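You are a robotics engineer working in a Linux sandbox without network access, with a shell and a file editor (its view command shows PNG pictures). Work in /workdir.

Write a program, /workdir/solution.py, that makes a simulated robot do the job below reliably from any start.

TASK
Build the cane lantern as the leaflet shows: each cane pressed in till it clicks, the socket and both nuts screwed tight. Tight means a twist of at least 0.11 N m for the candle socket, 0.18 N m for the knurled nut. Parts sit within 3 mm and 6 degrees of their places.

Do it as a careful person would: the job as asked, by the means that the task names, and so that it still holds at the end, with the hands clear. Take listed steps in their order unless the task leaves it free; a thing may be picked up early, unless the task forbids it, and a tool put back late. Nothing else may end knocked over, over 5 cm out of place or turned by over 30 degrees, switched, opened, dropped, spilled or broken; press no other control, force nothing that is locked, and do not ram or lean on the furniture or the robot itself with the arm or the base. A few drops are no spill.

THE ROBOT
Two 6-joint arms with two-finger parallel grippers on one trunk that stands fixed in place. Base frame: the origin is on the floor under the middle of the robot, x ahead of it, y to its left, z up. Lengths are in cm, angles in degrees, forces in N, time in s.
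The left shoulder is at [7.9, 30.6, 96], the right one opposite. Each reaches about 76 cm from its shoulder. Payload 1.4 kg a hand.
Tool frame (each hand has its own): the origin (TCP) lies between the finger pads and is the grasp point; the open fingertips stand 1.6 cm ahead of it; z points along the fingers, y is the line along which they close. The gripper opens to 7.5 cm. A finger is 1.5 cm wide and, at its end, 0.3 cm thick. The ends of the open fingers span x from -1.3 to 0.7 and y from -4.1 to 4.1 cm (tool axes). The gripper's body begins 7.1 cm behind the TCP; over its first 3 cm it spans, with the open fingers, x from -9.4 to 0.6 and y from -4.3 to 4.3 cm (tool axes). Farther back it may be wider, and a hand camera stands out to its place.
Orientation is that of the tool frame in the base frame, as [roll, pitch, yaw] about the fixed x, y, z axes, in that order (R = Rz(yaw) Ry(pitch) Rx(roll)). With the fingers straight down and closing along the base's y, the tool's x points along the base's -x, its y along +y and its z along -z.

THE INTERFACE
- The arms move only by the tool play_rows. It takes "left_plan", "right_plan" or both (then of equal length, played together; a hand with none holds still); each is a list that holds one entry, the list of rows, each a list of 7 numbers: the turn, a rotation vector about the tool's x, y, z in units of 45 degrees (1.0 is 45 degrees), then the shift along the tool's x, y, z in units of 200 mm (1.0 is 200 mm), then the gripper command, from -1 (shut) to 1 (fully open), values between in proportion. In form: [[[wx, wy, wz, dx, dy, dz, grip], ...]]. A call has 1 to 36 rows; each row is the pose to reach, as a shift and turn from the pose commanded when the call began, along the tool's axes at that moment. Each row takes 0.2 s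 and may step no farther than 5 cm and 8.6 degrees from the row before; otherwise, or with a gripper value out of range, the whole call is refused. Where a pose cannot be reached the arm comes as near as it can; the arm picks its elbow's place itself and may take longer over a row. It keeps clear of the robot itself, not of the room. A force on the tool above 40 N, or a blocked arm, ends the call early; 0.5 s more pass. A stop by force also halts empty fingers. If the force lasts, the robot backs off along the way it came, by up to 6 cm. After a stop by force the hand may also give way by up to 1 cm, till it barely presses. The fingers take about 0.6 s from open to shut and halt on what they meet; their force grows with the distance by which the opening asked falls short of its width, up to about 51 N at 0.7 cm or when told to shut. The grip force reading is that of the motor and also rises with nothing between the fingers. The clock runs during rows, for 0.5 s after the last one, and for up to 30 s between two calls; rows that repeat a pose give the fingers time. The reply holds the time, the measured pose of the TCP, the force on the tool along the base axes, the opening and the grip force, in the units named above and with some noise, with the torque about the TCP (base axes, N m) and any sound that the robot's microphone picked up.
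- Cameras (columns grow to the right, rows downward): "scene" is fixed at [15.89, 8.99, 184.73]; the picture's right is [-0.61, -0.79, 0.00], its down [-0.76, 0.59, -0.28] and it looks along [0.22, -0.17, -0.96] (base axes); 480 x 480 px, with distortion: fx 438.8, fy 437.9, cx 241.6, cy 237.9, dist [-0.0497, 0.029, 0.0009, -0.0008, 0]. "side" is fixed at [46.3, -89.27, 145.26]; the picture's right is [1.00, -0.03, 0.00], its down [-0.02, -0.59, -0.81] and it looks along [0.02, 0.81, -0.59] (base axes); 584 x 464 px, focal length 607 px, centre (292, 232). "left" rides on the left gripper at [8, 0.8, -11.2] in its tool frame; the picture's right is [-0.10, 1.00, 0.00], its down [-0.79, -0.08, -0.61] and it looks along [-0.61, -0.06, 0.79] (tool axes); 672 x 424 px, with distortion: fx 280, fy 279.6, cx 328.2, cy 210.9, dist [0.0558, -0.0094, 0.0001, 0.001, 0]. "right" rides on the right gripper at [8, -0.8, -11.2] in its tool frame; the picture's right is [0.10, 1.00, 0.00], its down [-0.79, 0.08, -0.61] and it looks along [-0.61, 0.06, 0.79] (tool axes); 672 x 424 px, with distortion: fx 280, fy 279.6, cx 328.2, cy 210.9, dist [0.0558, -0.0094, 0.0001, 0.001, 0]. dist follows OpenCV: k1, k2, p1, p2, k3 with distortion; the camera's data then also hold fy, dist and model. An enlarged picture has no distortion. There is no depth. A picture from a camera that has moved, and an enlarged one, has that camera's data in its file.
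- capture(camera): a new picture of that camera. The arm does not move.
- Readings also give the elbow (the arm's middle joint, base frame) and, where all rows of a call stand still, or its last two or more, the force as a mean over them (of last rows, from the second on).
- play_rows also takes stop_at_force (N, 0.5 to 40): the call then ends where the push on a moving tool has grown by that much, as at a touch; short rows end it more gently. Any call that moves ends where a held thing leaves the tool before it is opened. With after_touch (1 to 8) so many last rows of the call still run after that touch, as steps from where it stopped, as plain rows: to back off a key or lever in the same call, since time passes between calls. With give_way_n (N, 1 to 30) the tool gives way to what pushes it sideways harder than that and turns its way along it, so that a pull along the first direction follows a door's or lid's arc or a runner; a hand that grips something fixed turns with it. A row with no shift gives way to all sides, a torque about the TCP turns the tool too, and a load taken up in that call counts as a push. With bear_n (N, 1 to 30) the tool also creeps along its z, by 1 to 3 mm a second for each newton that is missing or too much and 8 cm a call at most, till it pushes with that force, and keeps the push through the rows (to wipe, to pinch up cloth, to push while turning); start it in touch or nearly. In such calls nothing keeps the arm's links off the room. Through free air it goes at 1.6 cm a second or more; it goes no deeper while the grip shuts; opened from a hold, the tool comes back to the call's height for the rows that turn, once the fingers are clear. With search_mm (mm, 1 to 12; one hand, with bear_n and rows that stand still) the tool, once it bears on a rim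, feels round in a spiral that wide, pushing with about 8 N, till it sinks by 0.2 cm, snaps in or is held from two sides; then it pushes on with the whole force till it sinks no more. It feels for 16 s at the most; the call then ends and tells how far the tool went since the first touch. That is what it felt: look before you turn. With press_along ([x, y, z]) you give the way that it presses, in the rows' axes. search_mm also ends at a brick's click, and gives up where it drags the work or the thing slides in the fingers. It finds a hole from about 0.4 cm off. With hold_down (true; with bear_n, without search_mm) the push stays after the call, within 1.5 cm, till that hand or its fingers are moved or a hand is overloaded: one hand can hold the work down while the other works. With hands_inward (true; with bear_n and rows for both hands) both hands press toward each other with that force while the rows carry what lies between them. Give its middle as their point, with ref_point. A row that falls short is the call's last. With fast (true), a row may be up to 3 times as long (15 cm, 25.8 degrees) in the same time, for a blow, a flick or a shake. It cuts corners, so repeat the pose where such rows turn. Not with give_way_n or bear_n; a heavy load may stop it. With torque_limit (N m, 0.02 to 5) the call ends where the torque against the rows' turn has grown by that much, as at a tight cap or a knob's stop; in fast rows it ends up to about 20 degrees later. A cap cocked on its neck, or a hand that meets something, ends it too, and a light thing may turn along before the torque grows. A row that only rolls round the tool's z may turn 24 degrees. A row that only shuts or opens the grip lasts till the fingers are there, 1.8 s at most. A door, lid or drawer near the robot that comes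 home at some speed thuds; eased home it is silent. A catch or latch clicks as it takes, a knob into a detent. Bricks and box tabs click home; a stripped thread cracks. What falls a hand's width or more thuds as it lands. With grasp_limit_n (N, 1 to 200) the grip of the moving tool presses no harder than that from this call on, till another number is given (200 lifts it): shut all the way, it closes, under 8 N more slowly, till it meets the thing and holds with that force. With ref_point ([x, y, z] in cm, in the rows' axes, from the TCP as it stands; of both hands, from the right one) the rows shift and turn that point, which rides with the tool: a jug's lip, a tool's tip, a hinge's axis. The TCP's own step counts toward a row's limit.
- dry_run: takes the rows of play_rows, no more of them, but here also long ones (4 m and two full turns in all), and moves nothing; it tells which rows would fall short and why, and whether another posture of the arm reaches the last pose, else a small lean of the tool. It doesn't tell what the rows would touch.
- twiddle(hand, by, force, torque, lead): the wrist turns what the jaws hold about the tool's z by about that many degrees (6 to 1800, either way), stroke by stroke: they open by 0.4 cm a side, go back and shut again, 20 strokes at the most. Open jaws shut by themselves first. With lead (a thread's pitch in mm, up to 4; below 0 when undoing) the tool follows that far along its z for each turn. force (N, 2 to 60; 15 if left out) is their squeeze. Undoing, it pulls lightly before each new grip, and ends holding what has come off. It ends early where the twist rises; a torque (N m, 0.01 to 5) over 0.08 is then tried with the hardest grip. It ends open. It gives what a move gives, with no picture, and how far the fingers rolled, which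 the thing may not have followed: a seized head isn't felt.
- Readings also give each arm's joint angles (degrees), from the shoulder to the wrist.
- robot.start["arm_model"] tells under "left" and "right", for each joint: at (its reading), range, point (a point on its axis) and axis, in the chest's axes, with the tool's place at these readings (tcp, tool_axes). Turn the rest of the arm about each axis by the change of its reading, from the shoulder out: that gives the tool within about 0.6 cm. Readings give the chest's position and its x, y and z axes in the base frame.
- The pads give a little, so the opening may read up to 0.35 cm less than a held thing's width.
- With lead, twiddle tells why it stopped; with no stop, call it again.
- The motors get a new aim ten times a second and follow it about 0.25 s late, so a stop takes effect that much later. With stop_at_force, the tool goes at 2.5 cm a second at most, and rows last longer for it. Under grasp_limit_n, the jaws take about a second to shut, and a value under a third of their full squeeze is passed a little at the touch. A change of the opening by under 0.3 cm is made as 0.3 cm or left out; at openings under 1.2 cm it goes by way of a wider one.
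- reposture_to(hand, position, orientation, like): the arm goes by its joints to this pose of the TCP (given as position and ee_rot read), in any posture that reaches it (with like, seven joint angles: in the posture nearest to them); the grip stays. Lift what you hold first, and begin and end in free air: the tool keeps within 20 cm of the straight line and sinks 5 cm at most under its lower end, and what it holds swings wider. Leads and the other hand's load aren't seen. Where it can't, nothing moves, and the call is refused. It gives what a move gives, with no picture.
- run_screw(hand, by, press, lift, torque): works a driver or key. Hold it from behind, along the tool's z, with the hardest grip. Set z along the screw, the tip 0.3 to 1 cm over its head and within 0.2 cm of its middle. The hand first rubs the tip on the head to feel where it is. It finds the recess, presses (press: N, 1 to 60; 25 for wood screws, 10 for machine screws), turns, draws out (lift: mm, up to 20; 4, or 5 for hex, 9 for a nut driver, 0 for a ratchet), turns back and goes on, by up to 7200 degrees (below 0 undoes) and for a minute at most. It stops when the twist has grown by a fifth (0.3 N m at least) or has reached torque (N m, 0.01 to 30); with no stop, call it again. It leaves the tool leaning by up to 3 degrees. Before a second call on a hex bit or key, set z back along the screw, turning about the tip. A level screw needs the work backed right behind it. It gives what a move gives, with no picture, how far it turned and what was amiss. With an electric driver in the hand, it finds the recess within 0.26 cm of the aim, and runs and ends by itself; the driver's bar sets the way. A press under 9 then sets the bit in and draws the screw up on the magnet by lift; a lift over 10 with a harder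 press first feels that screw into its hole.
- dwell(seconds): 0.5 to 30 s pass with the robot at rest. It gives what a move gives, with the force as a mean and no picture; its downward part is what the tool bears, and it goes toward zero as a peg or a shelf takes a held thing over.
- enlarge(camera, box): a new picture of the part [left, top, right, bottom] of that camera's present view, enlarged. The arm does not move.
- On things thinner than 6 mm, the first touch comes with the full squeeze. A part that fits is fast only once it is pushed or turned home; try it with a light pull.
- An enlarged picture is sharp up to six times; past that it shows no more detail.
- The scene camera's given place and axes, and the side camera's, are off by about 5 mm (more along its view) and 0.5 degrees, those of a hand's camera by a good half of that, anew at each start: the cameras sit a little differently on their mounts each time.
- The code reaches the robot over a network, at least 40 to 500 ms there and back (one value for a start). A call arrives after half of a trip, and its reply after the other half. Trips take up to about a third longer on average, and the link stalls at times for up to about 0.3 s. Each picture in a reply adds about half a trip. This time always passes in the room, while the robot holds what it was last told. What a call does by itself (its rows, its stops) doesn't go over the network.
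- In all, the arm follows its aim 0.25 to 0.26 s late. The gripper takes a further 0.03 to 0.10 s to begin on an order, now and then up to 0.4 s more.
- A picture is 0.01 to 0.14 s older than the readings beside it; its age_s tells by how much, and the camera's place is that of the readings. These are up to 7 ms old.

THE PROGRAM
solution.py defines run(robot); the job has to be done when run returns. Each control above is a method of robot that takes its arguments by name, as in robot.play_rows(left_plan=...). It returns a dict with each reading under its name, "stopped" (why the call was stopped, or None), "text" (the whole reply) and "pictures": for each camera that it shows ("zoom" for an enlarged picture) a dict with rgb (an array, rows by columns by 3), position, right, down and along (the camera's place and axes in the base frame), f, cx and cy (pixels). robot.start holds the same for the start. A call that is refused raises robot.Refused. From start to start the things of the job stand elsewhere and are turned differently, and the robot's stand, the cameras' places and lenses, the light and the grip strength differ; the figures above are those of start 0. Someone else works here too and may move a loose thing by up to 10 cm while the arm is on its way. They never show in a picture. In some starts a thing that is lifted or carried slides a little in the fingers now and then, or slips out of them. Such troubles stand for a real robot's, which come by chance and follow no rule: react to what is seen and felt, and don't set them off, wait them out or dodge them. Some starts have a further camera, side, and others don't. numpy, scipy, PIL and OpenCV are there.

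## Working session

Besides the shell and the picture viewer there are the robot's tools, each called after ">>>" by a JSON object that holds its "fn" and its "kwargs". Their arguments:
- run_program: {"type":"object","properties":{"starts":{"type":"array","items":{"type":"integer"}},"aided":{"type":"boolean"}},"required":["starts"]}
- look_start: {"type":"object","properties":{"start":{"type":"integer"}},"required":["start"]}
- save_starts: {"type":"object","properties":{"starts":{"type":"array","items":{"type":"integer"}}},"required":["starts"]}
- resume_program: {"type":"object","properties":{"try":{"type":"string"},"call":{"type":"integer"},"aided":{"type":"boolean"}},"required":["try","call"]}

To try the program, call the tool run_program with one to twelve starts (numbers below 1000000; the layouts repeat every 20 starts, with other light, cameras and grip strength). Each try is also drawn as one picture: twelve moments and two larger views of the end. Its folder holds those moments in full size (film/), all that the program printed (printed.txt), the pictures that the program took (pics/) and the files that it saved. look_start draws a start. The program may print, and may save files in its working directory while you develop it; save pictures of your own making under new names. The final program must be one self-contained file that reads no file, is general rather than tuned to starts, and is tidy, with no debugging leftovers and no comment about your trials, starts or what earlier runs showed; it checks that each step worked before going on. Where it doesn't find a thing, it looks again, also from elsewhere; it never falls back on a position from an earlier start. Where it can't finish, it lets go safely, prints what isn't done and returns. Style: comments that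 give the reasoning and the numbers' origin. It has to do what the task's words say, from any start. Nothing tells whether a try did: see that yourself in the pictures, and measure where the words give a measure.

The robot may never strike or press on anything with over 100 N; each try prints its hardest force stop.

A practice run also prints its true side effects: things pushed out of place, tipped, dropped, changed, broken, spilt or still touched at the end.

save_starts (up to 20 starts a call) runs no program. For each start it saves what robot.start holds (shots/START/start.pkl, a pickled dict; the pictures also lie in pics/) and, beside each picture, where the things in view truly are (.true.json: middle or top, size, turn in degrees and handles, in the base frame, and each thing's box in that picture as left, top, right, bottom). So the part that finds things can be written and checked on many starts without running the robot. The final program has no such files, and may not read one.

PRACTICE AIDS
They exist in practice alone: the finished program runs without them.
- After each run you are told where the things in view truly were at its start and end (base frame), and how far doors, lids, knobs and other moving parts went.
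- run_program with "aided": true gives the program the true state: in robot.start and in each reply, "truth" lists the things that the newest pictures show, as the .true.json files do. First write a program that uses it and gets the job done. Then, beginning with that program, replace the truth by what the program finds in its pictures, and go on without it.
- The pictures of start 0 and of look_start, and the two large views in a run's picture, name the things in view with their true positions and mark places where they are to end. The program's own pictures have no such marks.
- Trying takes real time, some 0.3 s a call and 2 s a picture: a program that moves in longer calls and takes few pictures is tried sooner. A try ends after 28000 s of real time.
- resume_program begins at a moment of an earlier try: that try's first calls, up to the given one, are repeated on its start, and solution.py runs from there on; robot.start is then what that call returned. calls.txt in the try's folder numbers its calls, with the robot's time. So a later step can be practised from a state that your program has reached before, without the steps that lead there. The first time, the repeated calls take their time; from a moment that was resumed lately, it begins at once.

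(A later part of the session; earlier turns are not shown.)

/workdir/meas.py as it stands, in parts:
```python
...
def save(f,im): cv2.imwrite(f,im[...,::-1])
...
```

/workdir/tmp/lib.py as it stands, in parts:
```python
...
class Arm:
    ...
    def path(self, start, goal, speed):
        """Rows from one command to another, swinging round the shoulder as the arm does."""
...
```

```bash
cd /workdir && cat > ends.py <<'E'
import sys,glob
from PIL import Image,ImageDraw
run=sys.argv[1];fs=sorted(glob.glob('runs/%s_*/film.png'%run))
for part in (0,1):
    M=Image.new('RGB',(1920,900))
    for k,f in enumerate(fs[6*part:6*part+6]):
        im=Image.open(f).convert('RGB').crop((0,600,1280,1000)).resize((960,300),Image.LANCZOS);ImageDraw.Draw(im).text((4,286),f,fill=(255,255,0));M.paste(im,(k%2*960,k//2*300))
    M.save('tmp/ends%d.png'%part)
E
python3 ends.py 051
```

```text
(no output)
```

View /workdir/runs/051_start145/film.png

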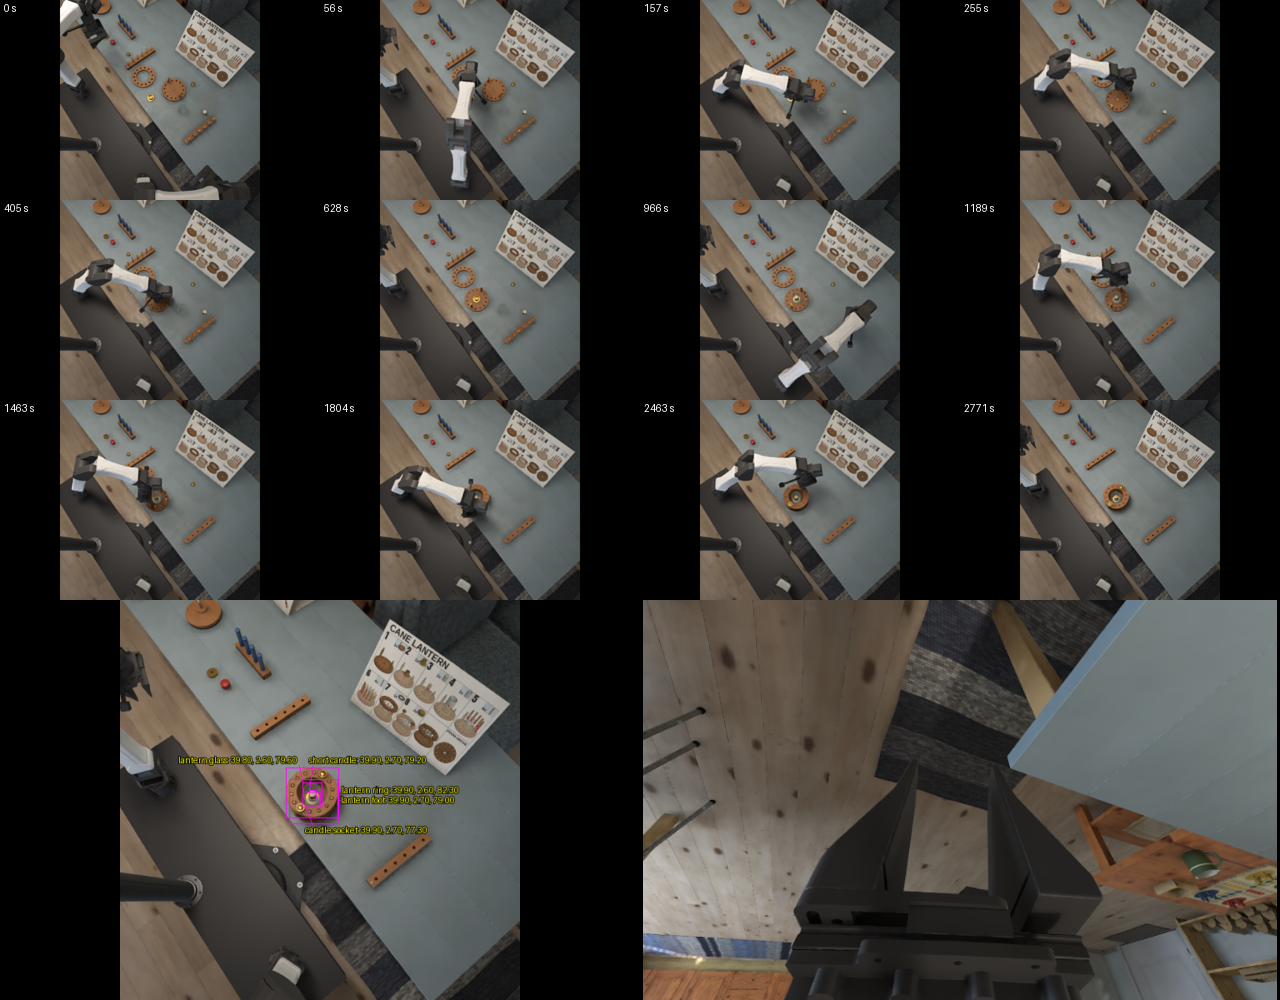

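```bash
cd /workdir && cat > lastpics.py <<'E'
import sys,glob,os
from PIL import Image,ImageDraw
run=sys.argv[1];M=Image.new('RGB',(1800,1520))
for k,d in enumerate(sorted(glob.glob('runs/%s_*'%run))):
    fs=sorted(glob.glob(d+'/pics/*_zoom.png'),key=lambda f:int(os.path.basename(f).split('_')[0]))
    im=Image.open(fs[-1]).convert('RGB').resize((600,380),Image.LANCZOS);ImageDraw.Draw(im).text((4,4),fs[-1]+' of %d calls'%len(open(d+'/calls.txt').readlines()),fill=(255,255,0));M.paste(im,(k%3*600,k//3*380))
M.save('tmp/last.png')
E
python3 lastpics.py 051
```

```text
(no output)
```

View /workdir/tmp/last.png

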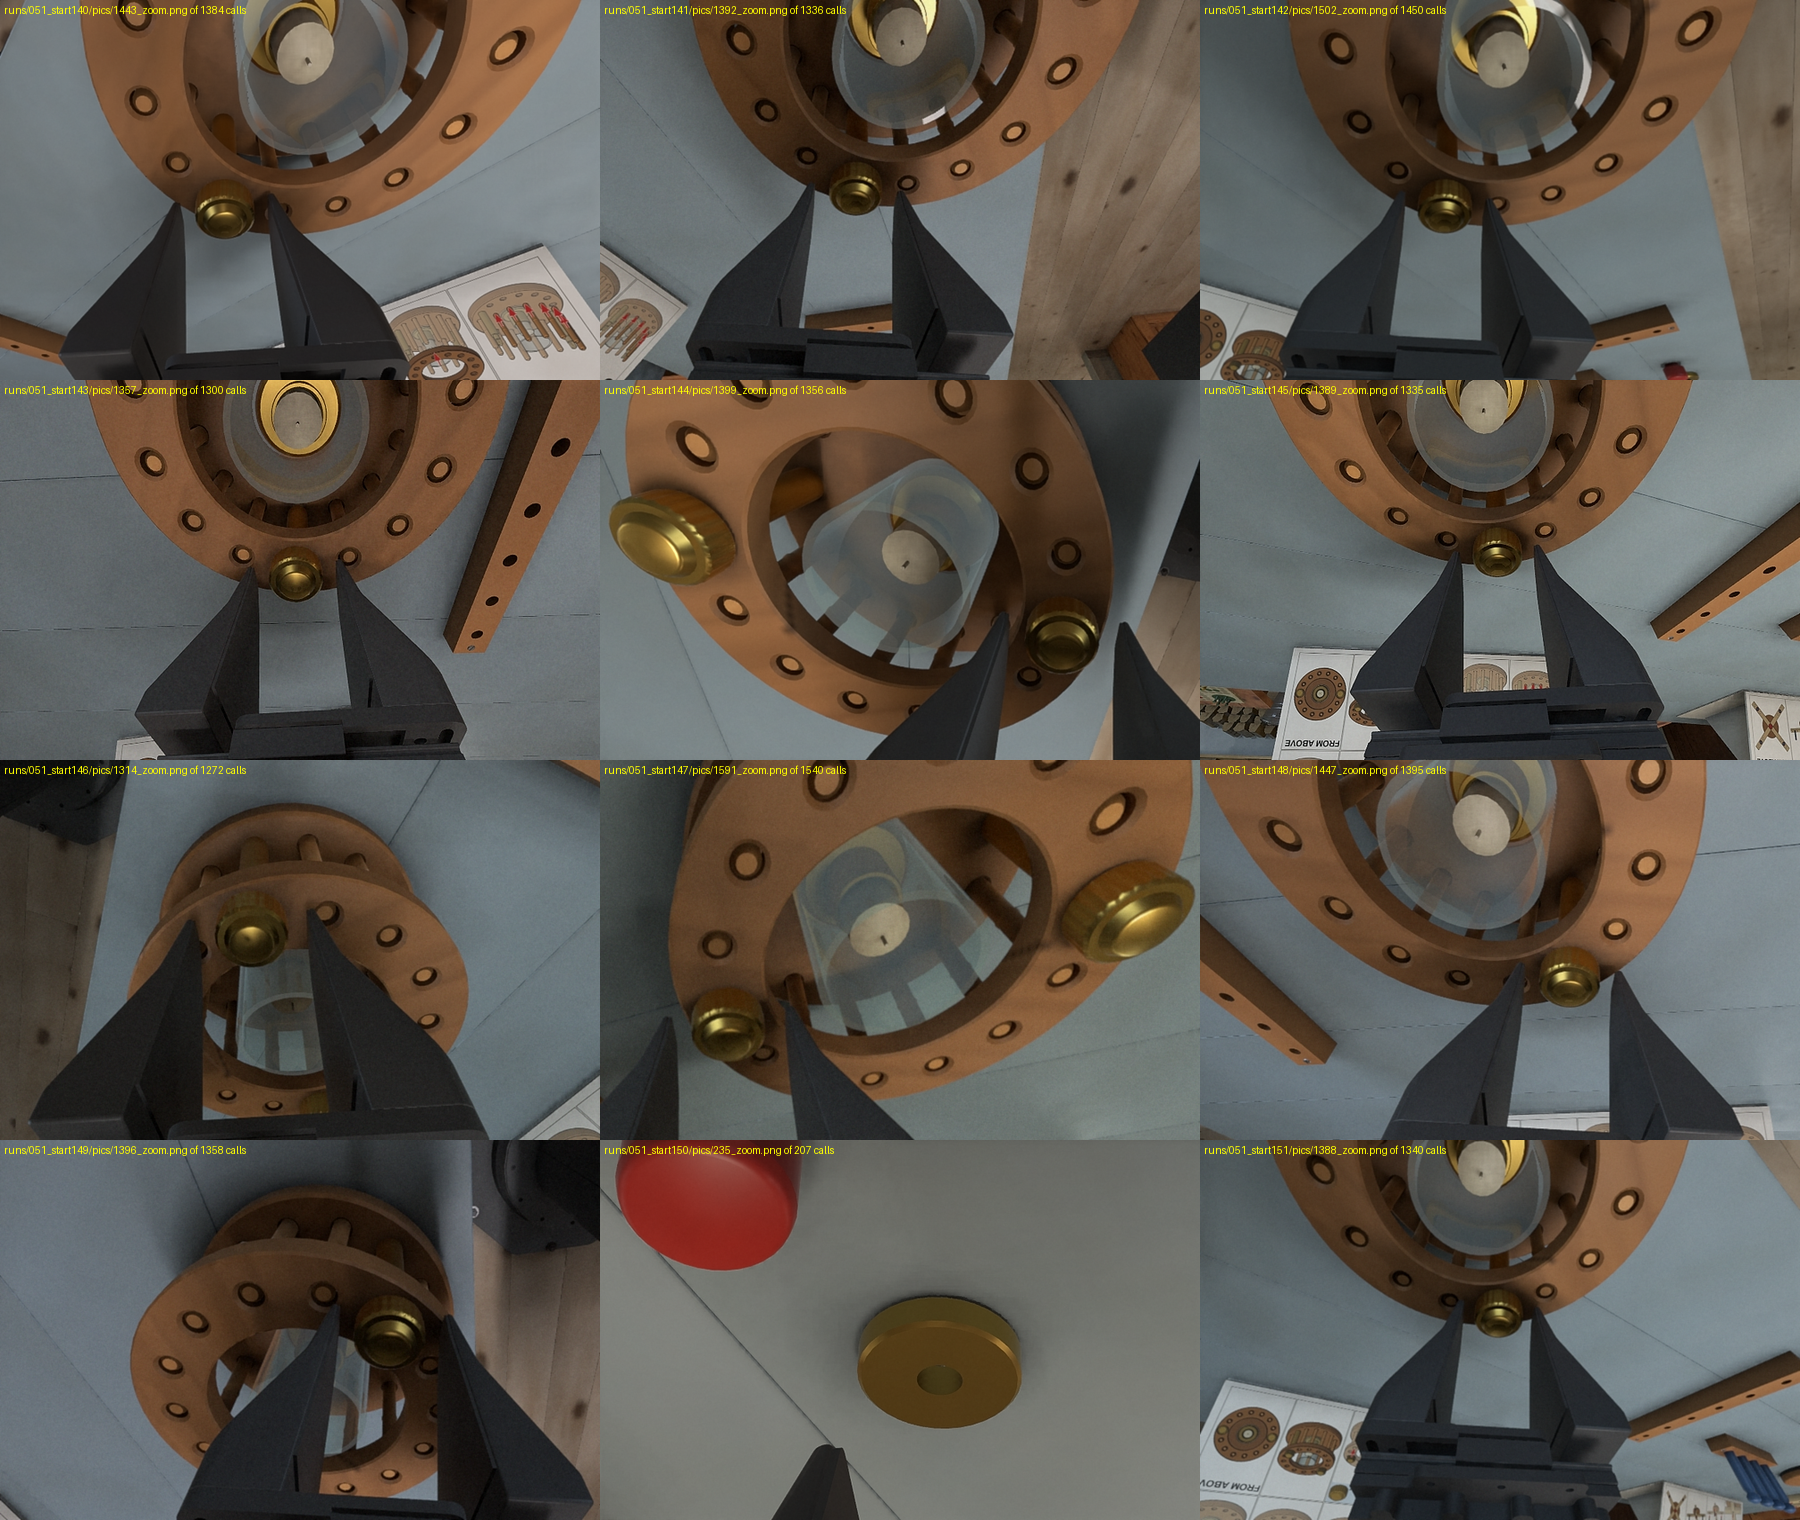

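```bash
cd /workdir && md5sum solution.py && cat src/[a-z]_*.py | md5sum
```

```text
bb32b8d561ee637266246d9ef9edf148  solution.py
bb32b8d561ee637266246d9ef9edf148  -
```

>>> {"fn": "run_program", "kwargs": {"starts": [152,153,154,155,156,157,158,159,160,161,162,163]}}

```text
start 152: the program ran to its end; ended at 2112 s after 1249 calls; force stops 0; side effects: none; picture: runs/054_start152/film.png
truly, at the start (base frame, cm): lantern foot middle [53.4, -2.8, 79.0], turned -178.0 degrees; short candle middle [49.9, -25.8, 75.9], turned 125.0 degrees; lantern glass middle [38.1, -20.3, 77.8], turned -146.0 degrees; lantern ring middle [46.1, 16.3, 74.7], turned -84.0 degrees; candle socket middle [50.1, -18.9, 75.5], turned 53.0 degrees; lantern cane middle [34.5, 28.0, 78.7], turned -90.0 degrees; lantern cane middle [38.3, 28.0, 78.7], turned -90.0 degrees; lantern cane middle [42.1, 28.0, 78.7], turned -90.0 degrees; lantern cane middle [45.9, 28.0, 78.7], turned -90.0 degrees; lantern cane middle [49.7, 28.0, 78.7], turned -90.0 degrees; lantern cane middle [53.5, 28.0, 78.7], turned -90.0 degrees; lantern cane middle [34.5, -34.0, 78.7], turned -90.0 degrees; lantern cane middle [38.3, -34.0, 78.7], turned -90.0 degrees; lantern cane middle [42.1, -34.0, 78.7], turned -90.0 degrees; lantern cane middle [45.9, -34.0, 78.7], turned -90.0 degrees; lantern cane middle [49.7, -34.0, 78.7], turned -90.0 degrees
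truly, at the end (base frame, cm): lantern foot middle [36.4, -7.3, 79.0], turned 177.0 degrees; short candle middle [36.4, -7.3, 79.2], turned 145.0 degrees; lantern glass middle [36.5, -7.4, 79.6], turned -133.0 degrees; lantern ring middle [36.5, -7.3, 82.3], turned -106.0 degrees; candle socket middle [36.4, -7.3, 77.3], turned 132.0 degrees; lantern cane middle [42.1, -4.9, 78.7], turned 29.0 degrees; lantern cane middle [40.5, -2.6, 78.7], turned -176.0 degrees; lantern cane middle [38.0, -1.3, 78.7], turned 150.0 degrees; lantern cane middle [30.9, -4.4, 78.7], turned 13.0 degrees; lantern cane middle [35.3, -1.2, 78.7], turned 177.0 degrees; lantern cane middle [32.8, -2.3, 78.7], turned -145.0 degrees; lantern cane middle [41.9, -10.3, 78.7], turned -95.0 degrees; lantern cane middle [40.1, -12.3, 78.7], turned 6.0 degrees; lantern cane middle [37.5, -13.4, 78.7], turned 17.0 degrees; lantern cane middle [34.8, -13.3, 78.7], turned -15.0 degrees; lantern cane middle [32.3, -12.0, 78.7], turned 101.0 degrees
The lantern is built.

start 153: the program ran to its end; ended at 2062 s after 1239 calls; force stops 0; side effects: none; picture: runs/054_start153/film.png
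truly, at the start (base frame, cm): lantern foot middle [35.6, 12.0, 79.0], turned 0.0 degrees; short candle middle [52.3, -19.0, 75.9], turned 100.0 degrees; lantern glass middle [56.4, -27.8, 77.8], turned 36.0 degrees; lantern ring middle [34.3, 29.8, 74.7], turned -88.0 degrees; candle socket middle [30.6, -9.1, 75.5], turned 91.0 degrees; lantern cane middle [29.5, 43.0, 78.7], turned -90.0 degrees; lantern cane middle [33.3, 43.0, 78.7], turned -90.0 degrees; lantern cane middle [37.1, 43.0, 78.7], turned -90.0 degrees; lantern cane middle [40.9, 43.0, 78.7], turned -90.0 degrees; lantern cane middle [44.7, 43.0, 78.7], turned -90.0 degrees; lantern cane middle [48.5, 43.0, 78.7], turned -90.0 degrees; lantern cane middle [29.5, -19.0, 78.7], turned -90.0 degrees; lantern cane middle [33.3, -19.0, 78.7], turned -90.0 degrees; lantern cane middle [37.1, -19.0, 78.7], turned -90.0 degrees; lantern cane middle [40.9, -19.0, 78.7], turned -90.0 degrees; lantern cane middle [44.7, -19.0, 78.7], turned -90.0 degrees
truly, at the end (base frame, cm): lantern foot middle [35.3, 12.5, 79.0], turned -4.0 degrees; short candle middle [35.2, 12.5, 79.2], turned 141.0 degrees; lantern glass middle [35.2, 12.5, 79.6], turned 84.0 degrees; lantern ring middle [35.3, 12.5, 82.3], turned -159.0 degrees; candle socket middle [35.3, 12.5, 77.3], turned 87.0 degrees; lantern cane middle [41.0, 14.8, 78.7], turned -92.0 degrees; lantern cane middle [39.5, 17.1, 78.7], turned 168.0 degrees; lantern cane middle [37.1, 18.4, 78.7], turned 156.0 degrees; lantern cane middle [34.3, 18.6, 78.7], turned -156.0 degrees; lantern cane middle [31.7, 17.6, 78.7], turned 141.0 degrees; lantern cane middle [29.9, 15.6, 78.7], turned -132.0 degrees; lantern cane middle [40.6, 9.4, 78.7], turned -148.0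 degrees; lantern cane middle [38.8, 7.4, 78.7], turned -95.0 degrees; lantern cane middle [36.2, 6.4, 78.7], turned -116.0 degrees; lantern cane middle [29.5, 10.2, 78.7], turned 162.0 degrees; lantern cane middle [33.5, 6.6, 78.7], turned -139.0 degrees
The lantern is built.

start 154: the program ran to its end; ended at 3224 s after 1532 calls; force stops 0; side effects: none; picture: runs/054_start154/film.png
truly, at the start (base frame, cm): lantern foot middle [53.4, -9.3, 79.0], turned 103.0 degrees; short candle middle [48.6, -26.8, 75.9], turned -82.0 degrees; lantern glass middle [73.1, -5.5, 77.8], turned -49.0 degrees; lantern ring middle [50.5, 10.2, 74.7], turned -85.0 degrees; candle socket middle [45.8, -49.7, 75.5], turned 99.0 degrees; lantern cane middle [44.5, 23.0, 78.7], turned -90.0 degrees; lantern cane middle [48.3, 23.0, 78.7], turned -90.0 degrees; lantern cane middle [52.1, 23.0, 78.7], turned -90.0 degrees; lantern cane middle [55.9, 23.0, 78.7], turned -90.0 degrees; lantern cane middle [59.7, 23.0, 78.7], turned -90.0 degrees; lantern cane middle [63.5, 23.0, 78.7], turned -90.0 degrees; lantern cane middle [44.5, -39.0, 78.7], turned -90.0 degrees; lantern cane middle [48.3, -39.0, 78.7], turned -90.0 degrees; lantern cane middle [52.1, -39.0, 78.7], turned -90.0 degrees; lantern cane middle [55.9, -39.0, 78.7], turned -90.0 degrees; lantern cane middle [59.7, -39.0, 78.7], turned -90.0 degrees
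truly, at the end (base frame, cm): lantern foot middle [42.6, -10.2, 79.0], turned 42.0 degrees; short candle middle [42.7, -10.2, 79.2], turned -46.0 degrees; lantern glass middle [42.7, -10.2, 79.6], turned 2.0 degrees; lantern ring middle [42.7, -10.2, 82.3], turned 171.0 degrees; candle socket middle [42.6, -10.2, 77.3], turned 158.0 degrees; lantern cane middle [36.7, -12.0, 78.7], turned -113.0 degrees; lantern cane middle [45.0, -4.5, 78.7], turned -80.0 degrees; lantern cane middle [36.5, -9.2, 78.7], turned -123.0 degrees; lantern cane middle [42.3, -4.0, 78.7], turned -70.0 degrees; lantern cane middle [37.6, -6.6, 78.7], turned -161.0 degrees; lantern cane middle [39.6, -4.8, 78.7], turned -132.0 degrees; lantern cane middle [48.6, -8.5, 78.7], turned -64.0 degrees; lantern cane middle [48.8, -11.2, 78.7], turned -31.0 degrees; lantern cane middle [47.7, -13.8, 78.7], turned -35.0 degrees; lantern cane middle [45.7, -15.6, 78.7], turned -18.0 degrees; lantern cane middle [43.0, -16.4, 78.7], turned -68.0 degrees
The lantern is built.

start 155: the program ran to its end; ended at 1622 s after 948 calls; force stops 0; side effects: none; picture: runs/054_start155/film.png
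truly, at the start (base frame, cm): lantern foot middle [45.6, 2.1, 79.0], turned -86.0 degrees; short candle middle [57.8, -1.1, 75.9], turned -176.0 degrees; lantern glass middle [63.0, -8.2, 77.8], turned 113.0 degrees; lantern ring middle [44.0, 20.0, 74.7], turned -90.0 degrees; candle socket middle [54.0, -18.3, 75.5], turned 49.0 degrees; lantern cane middle [39.5, 33.0, 78.7], turned -90.0 degrees; lantern cane middle [43.3, 33.0, 78.7], turned -90.0 degrees; lantern cane middle [47.1, 33.0, 78.7], turned -90.0 degrees; lantern cane middle [50.9, 33.0, 78.7], turned -90.0 degrees; lantern cane middle [54.7, 33.0, 78.7], turned -90.0 degrees; lantern cane middle [58.5, 33.0, 78.7], turned -90.0 degrees; lantern cane middle [39.5, -29.0, 78.7], turned -90.0 degrees; lantern cane middle [43.3, -29.0, 78.7], turned -90.0 degrees; lantern cane middle [47.1, -29.0, 78.7], turned -90.0 degrees; lantern cane middle [50.9, -29.0, 78.7], turned -90.0 degrees; lantern cane middle [54.7, -29.0, 78.7], turned -90.0 degrees
truly, at the end (base frame, cm): lantern foot middle [39.1, -5.8, 79.0], turned -9.0 degrees; short candle middle [39.2, -5.9, 79.2], turned 169.0 degrees; lantern glass middle [39.1, -5.8, 79.6], turned 148.0 degrees; lantern ring middle [39.2, -5.8, 82.3], turned -138.0 degrees; candle socket middle [39.1, -5.8, 77.3], turned 138.0 degrees; lantern cane middle [45.1, -4.1, 78.7], turned -97.0 degrees; lantern cane middle [43.7, -1.7, 78.7], turned 178.0 degrees; lantern cane middle [41.5, -0.1, 78.7], turned 149.0 degrees; lantern cane middle [38.8, 0.4, 78.7], turned -174.0 degrees; lantern cane middle [34.1, -2.3, 78.7], turned -118.0 degrees; lantern cane middle [36.1, -0.4, 78.7], turned -96.0 degrees; lantern cane middle [44.2, -9.4, 78.7], turned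 133.0 degrees; lantern cane middle [42.2, -11.2, 78.7], turned -104.0 degrees; lantern cane middle [39.5, -12.0, 78.7], turned -122.0 degrees; lantern cane middle [36.8, -11.6, 78.7], turned -126.0 degrees; lantern cane middle [33.2, -7.6, 78.7], turned 149.0 degrees
Setback at the glass: a move was cut short.
Setback at tightening nut 1: the fingers missed the nut 1.
Setback at tightening nut 1: the fingers missed the nut 1.
Setback at tightening nut 1: the fingers missed the nut 1.
Setback at tightening nut 1: the fingers missed the nut 1.
Setback at tightening nut 1: the fingers missed the nut 1.
Setback at tightening nut 1: the fingers missed the nut 1.
Setback at tightening nut 1: the fingers missed the nut 1.
Stopped because the fingers missed the nut 1.  Not done: tightening nut 1, starting nut 2, tightening nut 2.

start 156: the program ran to its end; ended at 2668 s after 1317 calls; force stops 0; side effects: none; picture: runs/054_start156/film.png
truly, at the start (base frame, cm): lantern foot middle [55.5, -14.1, 79.0], turned -94.0 degrees; short candle middle [52.8, -48.5, 75.9], turned -66.0 degrees; lantern glass middle [56.2, -30.2, 77.8], turned -46.0 degrees; lantern ring middle [49.0, 9.4, 74.7], turned -63.0 degrees; candle socket middle [40.2, -24.5, 75.5], turned -158.0 degrees; lantern cane middle [44.5, 23.0, 78.7], turned -90.0 degrees; lantern cane middle [48.3, 23.0, 78.7], turned -90.0 degrees; lantern cane middle [52.1, 23.0, 78.7], turned -90.0 degrees; lantern cane middle [55.9, 23.0, 78.7], turned -90.0 degrees; lantern cane middle [59.7, 23.0, 78.7], turned -90.0 degrees; lantern cane middle [63.5, 23.0, 78.7], turned -90.0 degrees; lantern cane middle [44.5, -39.0, 78.7], turned -90.0 degrees; lantern cane middle [48.3, -39.0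, 78.7], turned -90.0 degrees; lantern cane middle [52.1, -39.0, 78.7], turned -90.0 degrees; lantern cane middle [55.9, -39.0, 78.7], turned -90.0 degrees; lantern cane middle [59.7, -39.0, 78.7], turned -90.0 degrees
truly, at the end (base frame, cm): lantern foot middle [44.5, -9.3, 79.0], turned -135.0 degrees; short candle middle [44.5, -9.3, 79.2], turned -13.0 degrees; lantern glass middle [44.5, -9.4, 79.6], turned -16.0 degrees; lantern ring middle [44.5, -9.3, 82.3], turned -110.0 degrees; candle socket middle [44.5, -9.3, 77.3], turned 179.0 degrees; lantern cane middle [46.6, -3.4, 78.7], turned -74.0 degrees; lantern cane middle [38.6, -11.3, 78.7], turned -87.0 degrees; lantern cane middle [43.8, -3.1, 78.7], turned -60.0 degrees; lantern cane middle [38.3, -8.5, 78.7], turned -104.0 degrees; lantern cane middle [41.2, -4.0, 78.7], turned -30.0 degrees; lantern cane middle [39.3, -5.9, 78.7], turned 161.0 degrees; lantern cane middle [50.4, -7.3, 78.7], turned 28.0 degrees; lantern cane middle [50.7, -10.0, 78.7], turned -17.0 degrees; lantern cane middle [49.7, -12.6, 78.7], turned 35.0 degrees; lantern cane middle [47.8, -14.6, 78.7], turned -1.0 degrees; lantern cane middle [45.2, -15.4, 78.7], turned -76.0 degrees
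The lantern is built.

start 157: the program ran to its end; ended at 2839 s after 1373 calls; force stops 0; side effects: none; picture: runs/054_start157/film.png
truly, at the start (base frame, cm): lantern foot middle [47.9, 1.2, 79.0], turned -99.0 degrees; short candle middle [71.7, 7.4, 75.9], turned -56.0 degrees; lantern glass middle [51.4, -17.5, 77.8], turned 70.0 degrees; lantern ring middle [42.4, 20.7, 74.7], turned -84.0 degrees; candle socket middle [37.6, -14.4, 75.5], turned -128.0 degrees; lantern cane middle [39.5, 33.0, 78.7], turned -90.0 degrees; lantern cane middle [43.3, 33.0, 78.7], turned -90.0 degrees; lantern cane middle [47.1, 33.0, 78.7], turned -90.0 degrees; lantern cane middle [50.9, 33.0, 78.7], turned -90.0 degrees; lantern cane middle [54.7, 33.0, 78.7], turned -90.0 degrees; lantern cane middle [58.5, 33.0, 78.7], turned -90.0 degrees; lantern cane middle [39.5, -29.0, 78.7], turned -90.0 degrees; lantern cane middle [43.3, -29.0, 78.7], turned -90.0 degrees; lantern cane middle [47.1, -29.0, 78.7], turned -90.0 degrees; lantern cane middle [50.9, -29.0, 78.7], turned -90.0 degrees; lantern cane middle [54.7, -29.0, 78.7], turned -90.0 degrees
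truly, at the end (base frame, cm): lantern foot middle [41.5, 5.3, 79.0], turned -87.0 degrees; short candle middle [41.5, 5.3, 79.2], turned -110.0 degrees; lantern glass middle [41.5, 5.3, 79.6], turned 105.0 degrees; lantern ring middle [41.5, 5.3, 82.3], turned -87.0 degrees; candle socket middle [41.5, 5.3, 77.3], turned -48.0 degrees; lantern cane middle [46.5, 1.6, 78.7], turned 139.0 degrees; lantern cane middle [47.6, 4.1, 78.7], turned -169.0 degrees; lantern cane middle [44.5, -0.2, 78.7], turned 176.0 degrees; lantern cane middle [47.5, 6.9, 78.7], turned -53.0 degrees; lantern cane middle [46.2, 9.3, 78.7], turned -72.0 degrees; lantern cane middle [44.0, 11.0, 78.7], turned -109.0 degrees; lantern cane middle [38.6, 10.7, 78.7], turned -118.0 degrees; lantern cane middle [36.5, 8.9, 78.7], turned -96.0 degrees; lantern cane middle [35.4, 6.4, 78.7], turned -95.0 degrees; lantern cane middle [35.5, 3.6, 78.7], turned -73.0 degrees; lantern cane middle [39.1, -0.5, 78.7], turned -58.0 degrees
The lantern is built.

start 158: the program ran to its end; ended at 2749 s after 1452 calls; force stops 0; side effects: none; picture: runs/054_start158/film.png
truly, at the start (base frame, cm): lantern foot middle [48.0, 4.0, 79.0], turned -83.0 degrees; short candle middle [58.9, -33.6, 75.9], turned 89.0 degrees; lantern glass middle [68.3, 1.9, 77.8], turned 155.0 degrees; lantern ring middle [47.0, 23.7, 74.7], turned -96.0 degrees; candle socket middle [51.3, -14.7, 75.5], turned -141.0 degrees; lantern cane middle [44.5, 38.0, 78.7], turned -90.0 degrees; lantern cane middle [48.3, 38.0, 78.7], turned -90.0 degrees; lantern cane middle [52.1, 38.0, 78.7], turned -90.0 degrees; lantern cane middle [55.9, 38.0, 78.7], turned -90.0 degrees; lantern cane middle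 [59.7, 38.0, 78.7], turned -90.0 degrees; lantern cane middle [63.5, 38.0, 78.7], turned -90.0 degrees; lantern cane middle [44.5, -24.0, 78.7], turned -90.0 degrees; lantern cane middle [48.3, -24.0, 78.7], turned -90.0 degrees; lantern cane middle [52.1, -24.0, 78.7], turned -90.0 degrees; lantern cane middle [55.9, -24.0, 78.7], turned -90.0 degrees; lantern cane middle [59.7, -24.0, 78.7], turned -90.0 degrees
truly, at the end (base frame, cm): lantern foot middle [44.3, -3.2, 79.0], turned -92.0 degrees; short candle middle [44.4, -3.2, 79.2], turned 126.0 degrees; lantern glass middle [44.4, -3.2, 79.6], turned 86.0 degrees; lantern ring middle [44.4, -3.2, 82.3], turned 165.0 degrees; candle socket middle [44.3, -3.2, 77.3], turned -112.0 degrees; lantern cane middle [41.4, -8.7, 78.7], turned 177.0 degrees; lantern cane middle [39.3, -6.9, 78.7], turned 176.0 degrees; lantern cane middle [38.2, -4.3, 78.7], turned 120.0 degrees; lantern cane middle [38.4, -1.6, 78.7], turned 153.0 degrees; lantern cane middle [41.9, 2.5, 78.7], turned -126.0 degrees; lantern cane middle [39.6, 0.9, 78.7], turned -149.0 degrees; lantern cane middle [49.3, 0.5, 78.7], turned -133.0 degrees; lantern cane middle [50.4, -2.0, 78.7], turned -100.0 degrees; lantern cane middle [47.2, 2.3, 78.7], turned -134.0 degrees; lantern cane middle [50.3, -4.8, 78.7], turned -59.0 degrees; lantern cane middle [49.0, -7.2, 78.7], turned -77.0 degrees
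Setback at starting the socket: the socket is not where it was.
The lantern is built.

start 159: the program ran to its end; ended at 2486 s after 1297 calls; force stops 0; side effects: none; picture: runs/054_start159/film.png
truly, at the start (base frame, cm): lantern foot middle [51.1, 8.8, 79.0], turned -160.0 degrees; short candle middle [27.4, -24.3, 75.9], turned 18.0 degrees; lantern glass middle [28.4, 17.9, 77.8], turned 21.0 degrees; lantern ring middle [36.7, 30.9, 74.7], turned -89.0 degrees; candle socket middle [56.8, -13.8, 75.5], turned 115.0 degrees; lantern cane middle [29.5, 43.0, 78.7], turned -90.0 degrees; lantern cane middle [33.3, 43.0, 78.7], turned -90.0 degrees; lantern cane middle [37.1, 43.0, 78.7], turned -90.0 degrees; lantern cane middle [40.9, 43.0, 78.7], turned -90.0 degrees; lantern cane middle [44.7, 43.0, 78.7], turned -90.0 degrees; lantern cane middle [48.5, 43.0, 78.7], turned -90.0 degrees; lantern cane middle [29.5, -19.0, 78.7], turned -90.0 degrees; lantern cane middle [33.3, -19.0, 78.7], turned -90.0 degrees; lantern cane middle [37.1, -19.0, 78.7], turned -90.0 degrees; lantern cane middle [40.9, -19.0, 78.7], turned -90.0 degrees; lantern cane middle [44.7, -19.0, 78.7], turned -90.0 degrees
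truly, at the end (base frame, cm): lantern foot middle [36.0, 3.7, 79.0], turned 178.0 degrees; short candle middle [36.0, 3.7, 79.2], turned 76.0 degrees; lantern glass middle [36.0, 3.7, 79.6], turned 5.0 degrees; lantern ring middle [36.0, 3.8, 82.3], turned -130.0 degrees; candle socket middle [36.0, 3.7, 77.3], turned -150.0 degrees; lantern cane middle [41.6, 6.3, 78.7], turned -97.0 degrees; lantern cane middle [40.0, 8.5, 78.7], turned 179.0 degrees; lantern cane middle [37.5, 9.7, 78.7], turned 166.0 degrees; lantern cane middle [34.7, 9.8, 78.7], turned -155.0 degrees; lantern cane middle [30.4, 6.6, 78.7], turned -120.0 degrees; lantern cane middle [32.2, 8.7, 78.7], turned -151.0 degrees; lantern cane middle [41.5, 0.9, 78.7], turned 161.0 degrees; lantern cane middle [39.7, -1.2, 78.7], turned -94.0 degrees; lantern cane middle [37.2, -2.3, 78.7], turned -123.0 degrees; lantern cane middle [34.4, -2.3, 78.7], turned -119.0 degrees; lantern cane middle [30.3, 1.2, 78.7], turned 164.0 degrees
The lantern is built.

start 160: the program ran to its end; ended at 2610 s after 1634 calls; force stops 0; side effects: none; picture: runs/054_start160/film.png
truly, at the start (base frame, cm): lantern foot middle [51.2, -14.7, 79.0], turned 93.0 degrees; short candle middle [34.9, -6.6, 75.9], turned 107.0 degrees; lantern glass middle [35.3, -20.3, 77.8], turned 59.0 degrees; lantern ring middle [50.6, 6.3, 74.7], turned -74.0 degrees; candle socket middle [61.5, -27.8, 75.5], turned -55.0 degrees; lantern cane middle [39.5, 23.0, 78.7], turned -90.0 degrees; lantern cane middle [43.3, 23.0, 78.7], turned -90.0 degrees; lantern cane middle [47.1, 23.0, 78.7], turned -90.0 degrees; lantern cane middle [50.9, 23.0, 78.7], turned -90.0 degrees; lantern cane middle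 [54.7, 23.0, 78.7], turned -90.0 degrees; lantern cane middle [58.5, 23.0, 78.7], turned -90.0 degrees; lantern cane middle [39.5, -39.0, 78.7], turned -90.0 degrees; lantern cane middle [43.3, -39.0, 78.7], turned -90.0 degrees; lantern cane middle [47.1, -39.0, 78.7], turned -90.0 degrees; lantern cane middle [50.9, -39.0, 78.7], turned -90.0 degrees; lantern cane middle [54.7, -39.0, 78.7], turned -90.0 degrees
truly, at the end (base frame, cm): lantern foot middle [39.3, 3.8, 79.0], turned 106.0 degrees; short candle middle [39.3, 3.8, 79.2], turned 114.0 degrees; lantern glass middle [39.3, 3.8, 79.6], turned 104.0 degrees; lantern ring middle [39.3, 3.7, 82.3], turned -126.0 degrees; candle socket middle [39.3, 3.8, 77.3], turned 73.0 degrees; lantern cane middle [43.5, -0.8, 78.7], turned -21.0 degrees; lantern cane middle [45.1, 1.4, 78.7], turned -6.0 degrees; lantern cane middle [45.5, 4.2, 78.7], turned 23.0 degrees; lantern cane middle [44.7, 6.8, 78.7], turned -99.0 degrees; lantern cane middle [42.9, 8.9, 78.7], turned -59.0 degrees; lantern cane middle [40.3, 9.9, 78.7], turned -104.0 degrees; lantern cane middle [35.2, 8.4, 78.7], turned 15.0 degrees; lantern cane middle [33.6, 6.1, 78.7], turned 30.0 degrees; lantern cane middle [33.1, 3.4, 78.7], turned 36.0 degrees; lantern cane middle [38.3, -2.3, 78.7], turned 113.0 degrees; lantern cane middle [33.9, 0.8, 78.7], turned -62.0 degrees
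Setback at the ring: the ring would not go in.
The lantern is built.

start 161: the program ran to its end; ended at 2476 s after 1491 calls; force stops 0; side effects: none; picture: runs/054_start161/film.png
truly, at the start (base frame, cm): lantern foot middle [51.3, -3.6, 79.0], turned -24.0 degrees; short candle middle [57.0, -22.1, 75.9], turned 54.0 degrees; lantern glass middle [67.4, -5.3, 77.8], turned 1.0 degrees; lantern ring middle [45.5, 20.4, 74.7], turned -178.0 degrees; candle socket middle [34.7, -16.7, 75.5], turned -163.0 degrees; lantern cane middle [39.5, 33.0, 78.7], turned -90.0 degrees; lantern cane middle [43.3, 33.0, 78.7], turned -90.0 degrees; lantern cane middle [47.1, 33.0, 78.7], turned -90.0 degrees; lantern cane middle [50.9, 33.0, 78.7], turned -90.0 degrees; lantern cane middle [54.7, 33.0, 78.7], turned -90.0 degrees; lantern cane middle [58.5, 33.0, 78.7], turned -90.0 degrees; lantern cane middle [39.5, -29.0, 78.7], turned -90.0 degrees; lantern cane middle [43.3, -29.0, 78.7], turned -90.0 degrees; lantern cane middle [47.1, -29.0, 78.7], turned -90.0 degrees; lantern cane middle [50.9, -29.0, 78.7], turned -90.0 degrees; lantern cane middle [54.7, -29.0, 78.7], turned -90.0 degrees
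truly, at the end (base frame, cm): lantern foot middle [39.4, -2.8, 79.0], turned 58.0 degrees; short candle middle [39.4, -2.9, 79.2], turned 82.0 degrees; lantern glass middle [39.4, -2.9, 79.6], turned 18.0 degrees; lantern ring middle [39.4, -2.8, 82.3], turned 161.0 degrees; candle socket middle [39.4, -2.8, 77.3], turned -113.0 degrees; lantern cane middle [34.2, -6.2, 78.7], turned 148.0 degrees; lantern cane middle [33.2, -3.6, 78.7], turned 149.0 degrees; lantern cane middle [40.0, 3.3, 78.7], turned 158.0 degrees; lantern cane middle [33.5, -0.8, 78.7], turned -98.0 degrees; lantern cane middle [37.3, 3.0, 78.7], turned -169.0 degrees; lantern cane middle [35.0, 1.5, 78.7], turned 129.0 degrees; lantern cane middle [44.6, 0.5, 78.7], turned -175.0 degrees; lantern cane middle [45.6, -2.1, 78.7], turned 172.0 degrees; lantern cane middle [45.3, -4.8, 78.7], turned 149.0 degrees; lantern cane middle [43.8, -7.2, 78.7], turned -92.0 degrees; lantern cane middle [41.5, -8.7, 78.7], turned -114.0 degrees
Setback at the glass: a move was cut short.
Setback at the glass: the glass is not where it was.
The lantern is built.

start 162: the program ran to its end; ended at 2483 s after 1344 calls; force stops 0; side effects: none; picture: runs/054_start162/film.png
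truly, at the start (base frame, cm): lantern foot middle [53.2, 1.5, 79.0], turned 5.0 degrees; short candle middle [47.2, -39.2, 75.9], turned -145.0 degrees; lantern glass middle [77.6, -25.2, 77.8], turned 21.0 degrees; lantern ring middle [38.2, 21.6, 74.7], turned -14.0 degrees; candle socket middle [50.3, -12.6, 75.5], turned -38.0 degrees; lantern cane middle [39.5, 33.0, 78.7], turned -90.0 degrees; lantern cane middle [43.3, 33.0, 78.7], turned -90.0 degrees; lantern cane middle [47.1, 33.0, 78.7], turned -90.0 degrees; lantern cane middle [50.9, 33.0, 78.7], turned -90.0 degrees; lantern cane middle [54.7, 33.0, 78.7], turned -90.0 degrees; lantern cane middle [58.5, 33.0, 78.7], turned -90.0 degrees; lantern cane middle [39.5, -29.0, 78.7], turned -90.0 degrees; lantern cane middle [43.3, -29.0, 78.7], turned -90.0 degrees; lantern cane middle [47.1, -29.0, 78.7], turned -90.0 degrees; lantern cane middle [50.9, -29.0, 78.7], turned -90.0 degrees; lantern cane middle [54.7, -29.0, 78.7], turned -90.0 degrees
truly, at the end (base frame, cm): lantern foot middle [38.2, -10.3, 79.0], turned 37.0 degrees; short candle middle [38.2, -10.3, 79.2], turned -105.0 degrees; lantern glass middle [38.3, -10.4, 79.6], turned 81.0 degrees; lantern ring middle [38.2, -10.3, 82.3], turned -117.0 degrees; candle socket middle [38.2, -10.3, 77.3], turned 8.0 degrees; lantern cane middle [32.1, -11.5, 78.7], turned 120.0 degrees; lantern cane middle [41.0, -4.8, 78.7], turned 173.0 degrees; lantern cane middle [32.2, -8.8, 78.7], turned 99.0 degrees; lantern cane middle [38.3, -4.1, 78.7], turned -167.0 degrees; lantern cane middle [33.4, -6.3, 78.7], turned -133.0 degrees; lantern cane middle [35.6, -4.6, 78.7], turned -149.0 degrees; lantern cane middle [44.3, -9.0, 78.7],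 turned 172.0 degrees; lantern cane middle [44.2, -11.8, 78.7], turned 158.0 degrees; lantern cane middle [43.0, -14.2, 78.7], turned 127.0 degrees; lantern cane middle [40.8, -15.9, 78.7], turned -110.0 degrees; lantern cane middle [38.1, -16.5, 78.7], turned -128.0 degrees
Setback at the candle: the candle is not where it was.
The lantern is built.

start 163: the program ran to its end; ended at 2173 s after 1240 calls; force stops 0; side effects: none; picture: runs/054_start163/film.png
truly, at the start (base frame, cm): lantern foot middle [50.3, -11.6, 79.0], turned -107.0 degrees; short candle middle [28.7, -7.9, 75.9], turned 103.0 degrees; lantern glass middle [48.3, -30.0, 77.8], turned 99.0 degrees; lantern ring middle [44.7, 10.2, 74.7], turned -81.0 degrees; candle socket middle [30.9, -22.6, 75.5], turned -147.0 degrees; lantern cane middle [34.5, 23.0, 78.7], turned -90.0 degrees; lantern cane middle [38.3, 23.0, 78.7], turned -90.0 degrees; lantern cane middle [42.1, 23.0, 78.7], turned -90.0 degrees; lantern cane middle [45.9, 23.0, 78.7], turned -90.0 degrees; lantern cane middle [49.7, 23.0, 78.7], turned -90.0 degrees; lantern cane middle [53.5, 23.0, 78.7], turned -90.0 degrees; lantern cane middle [34.5, -39.0, 78.7], turned -90.0 degrees; lantern cane middle [38.3, -39.0, 78.7], turned -90.0 degrees; lantern cane middle [42.1, -39.0, 78.7], turned -90.0 degrees; lantern cane middle [45.9, -39.0, 78.7], turned -90.0 degrees; lantern cane middle [49.7, -39.0, 78.7], turned -90.0 degrees
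truly, at the end (base frame, cm): lantern foot middle [37.4, 5.7, 79.0], turned 0.0 degrees; short candle middle [37.4, 5.7, 79.2], turned 133.0 degrees; lantern glass middle [37.4, 5.7, 79.6], turned 145.0 degrees; lantern ring middle [37.4, 5.7, 82.3], turned -103.0 degrees; candle socket middle [37.4, 5.7, 77.3], turned -51.0 degrees; lantern cane middle [43.0, 8.4, 78.7], turned 38.0 degrees; lantern cane middle [41.3, 10.6, 78.7], turned -86.0 degrees; lantern cane middle [38.8, 11.8, 78.7], turned -68.0 degrees; lantern cane middle [36.0, 11.8, 78.7], turned -44.0 degrees; lantern cane middle [31.8, 8.4, 78.7], turned 15.0 degrees; lantern cane middle [33.5, 10.6, 78.7], turned -123.0 degrees; lantern cane middle [43.0, 3.0, 78.7], turned -78.0 degrees; lantern cane middle [41.3, 0.9, 78.7], turned 8.0 degrees; lantern cane middle [38.8, -0.3, 78.7], turned 26.0 degrees; lantern cane middle [36.0, -0.3, 78.7], turned -16.0 degrees; lantern cane middle [31.8, 3.0, 78.7], turned -62.0 degrees
The lantern is built.
```

```bash
cd /workdir && md5sum solution.py && tail -130 runs/054_start155/calls.txt | awk '{printf "%s:%s(%s) ",$1,$4,$2}' && echo && ls runs/054_start155/pics | grep png | sort -n | tail -50 | tr '\n' ' '
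```

```text
bb32b8d561ee637266246d9ef9edf148  solution.py
819:enlarge(1403.0) 820:play_rows(1404.9) 821:play_rows(1406.3) 822:play_rows(1407.6) 823:play_rows(1408.6) 824:play_rows(1409.7) 825:play_rows(1410.7) 826:play_rows(1411.7) 827:play_rows(1412.8) 828:play_rows(1413.8) 829:play_rows(1415.5) 830:play_rows(1417.9) 831:play_rows(1423.5) 832:enlarge(1423.6) 833:enlarge(1423.8) 834:play_rows(1428.5) 835:play_rows(1429.9) 836:enlarge(1430.1) 837:play_rows(1431.5) 838:play_rows(1432.5) 839:enlarge(1432.7) 840:play_rows(1434.1) 841:play_rows(1435.1) 842:play_rows(1436.2) 843:play_rows(1437.2) 844:play_rows(1438.3) 845:play_rows(1439.3) 846:play_rows(1440.4) 847:play_rows(1441.4) 848:play_rows(1443.2) 849:play_rows(1445.1) 850:play_rows(1446.5) 851:play_rows(1447.6) 852:play_rows(1448.6) 853:play_rows(1449.6) 854:play_rows(1450.7) 855:play_rows(1451.7) 856:play_rows(1452.7) 857:play_rows(1453.8) 858:play_rows(1454.8) 859:play_rows(1455.8) 860:play_rows(1456.9) 861:play_rows(1460.8) 862:play_rows(1463.4) 863:play_rows(1464.7) 864:play_rows(1466.5) 865:play_rows(1474.3) 866:play_rows(1480.9) 867:enlarge(1481.2) 868:play_rows(1482.6) 869:play_rows(1484.1) 870:play_rows(1485.3) 871:play_rows(1486.5) 872:play_rows(1487.6) 873:play_rows(1490.2) 874:play_rows(1491.5) 875:play_rows(1493.3) 876:play_rows(1496.8) 877:enlarge(1497.0) 878:play_rows(1501.7) 879:enlarge(1501.9) 880:play_rows(1503.3) 881:play_rows(1504.7) 882:play_rows(1505.9) 883:play_rows(1507.2) 884:play_rows(1508.2) 885:play_rows(1510.7) 886:play_rows(1512.1) 887:play_rows(1514.0) 888:play_rows(1517.5) 889:enlarge(1517.6) 890:play_rows(1522.4) 891:enlarge(1522.5) 892:play_rows(1524.0) 893:play_rows(1525.4) 894:play_rows(1526.6) 895:play_rows(1527.9) 896:play_rows(1529.0) 897:play_rows(1531.4) 898:play_rows(1532.8) 899:play_rows(1534.7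) 900:play_rows(1538.2) 901:enlarge(1538.3) 902:play_rows(1543.2) 903:enlarge(1543.3) 904:play_rows(1544.8) 905:play_rows(1546.2) 906:play_rows(1547.5) 907:play_rows(1548.5) 908:play_rows(1549.5) 909:play_rows(1552.0) 910:play_rows(1553.2) 911:play_rows(1555.0) 912:play_rows(1558.6) 913:enlarge(1558.7) 914:play_rows(1563.6) 915:enlarge(1563.8) 916:play_rows(1565.2) 917:play_rows(1566.6) 918:play_rows(1567.9) 919:play_rows(1568.9) 920:play_rows(1570.0) 921:play_rows(1572.2) 922:play_rows(1573.5) 923:play_rows(1575.3) 924:play_rows(1578.8) 925:enlarge(1578.9) 926:play_rows(1583.7) 927:enlarge(1583.9) 928:play_rows(1585.3) 929:play_rows(1586.7) 930:play_rows(1587.9) 931:play_rows(1589.2) 932:play_rows(1590.2) 933:play_rows(1592.6) 934:play_rows(1593.9) 935:play_rows(1595.7) 936:play_rows(1599.2) 937:enlarge(1599.3) 938:play_rows(1604.2) 939:enlarge(1604.4) 940:play_rows(1605.8) 941:play_rows(1607.2) 942:play_rows(1608.5) 943:play_rows(1609.7) 944:play_rows(1610.8) 945:play_rows(1613.0) 946:play_rows(1614.4) 947:play_rows(1616.3) 948:play_rows(1622.4) 
661_zoom.png 671_zoom.png 672_zoom.png 675_zoom.png 678_zoom.png 698_zoom.png 708_zoom.png 709_zoom.png 712_zoom.png 715_zoom.png 732_zoom.png 742_zoom.png 743_zoom.png 746_zoom.png 749_zoom.png 769_zoom.png 779_zoom.png 780_zoom.png 784_zoom.png 787_zoom.png 804_zoom.png 814_zoom.png 815_zoom.png 818_zoom.png 821_zoom.png 836_zoom.png 839_zoom.png 849_zoom.png 850_zoom.png 853_zoom.png 856_zoom.png 875_zoom.png 878_zoom.png 892_zoom.png 893_zoom.png 896_zoom.png 899_zoom.png 927_zoom.png 937_zoom.png 940_zoom.png 950_zoom.png 952_zoom.png 962_zoom.png 964_zoom.png 974_zoom.png 976_zoom.png 986_zoom.png 989_zoom.png 999_zoom.png 1001_zoom.png 
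```

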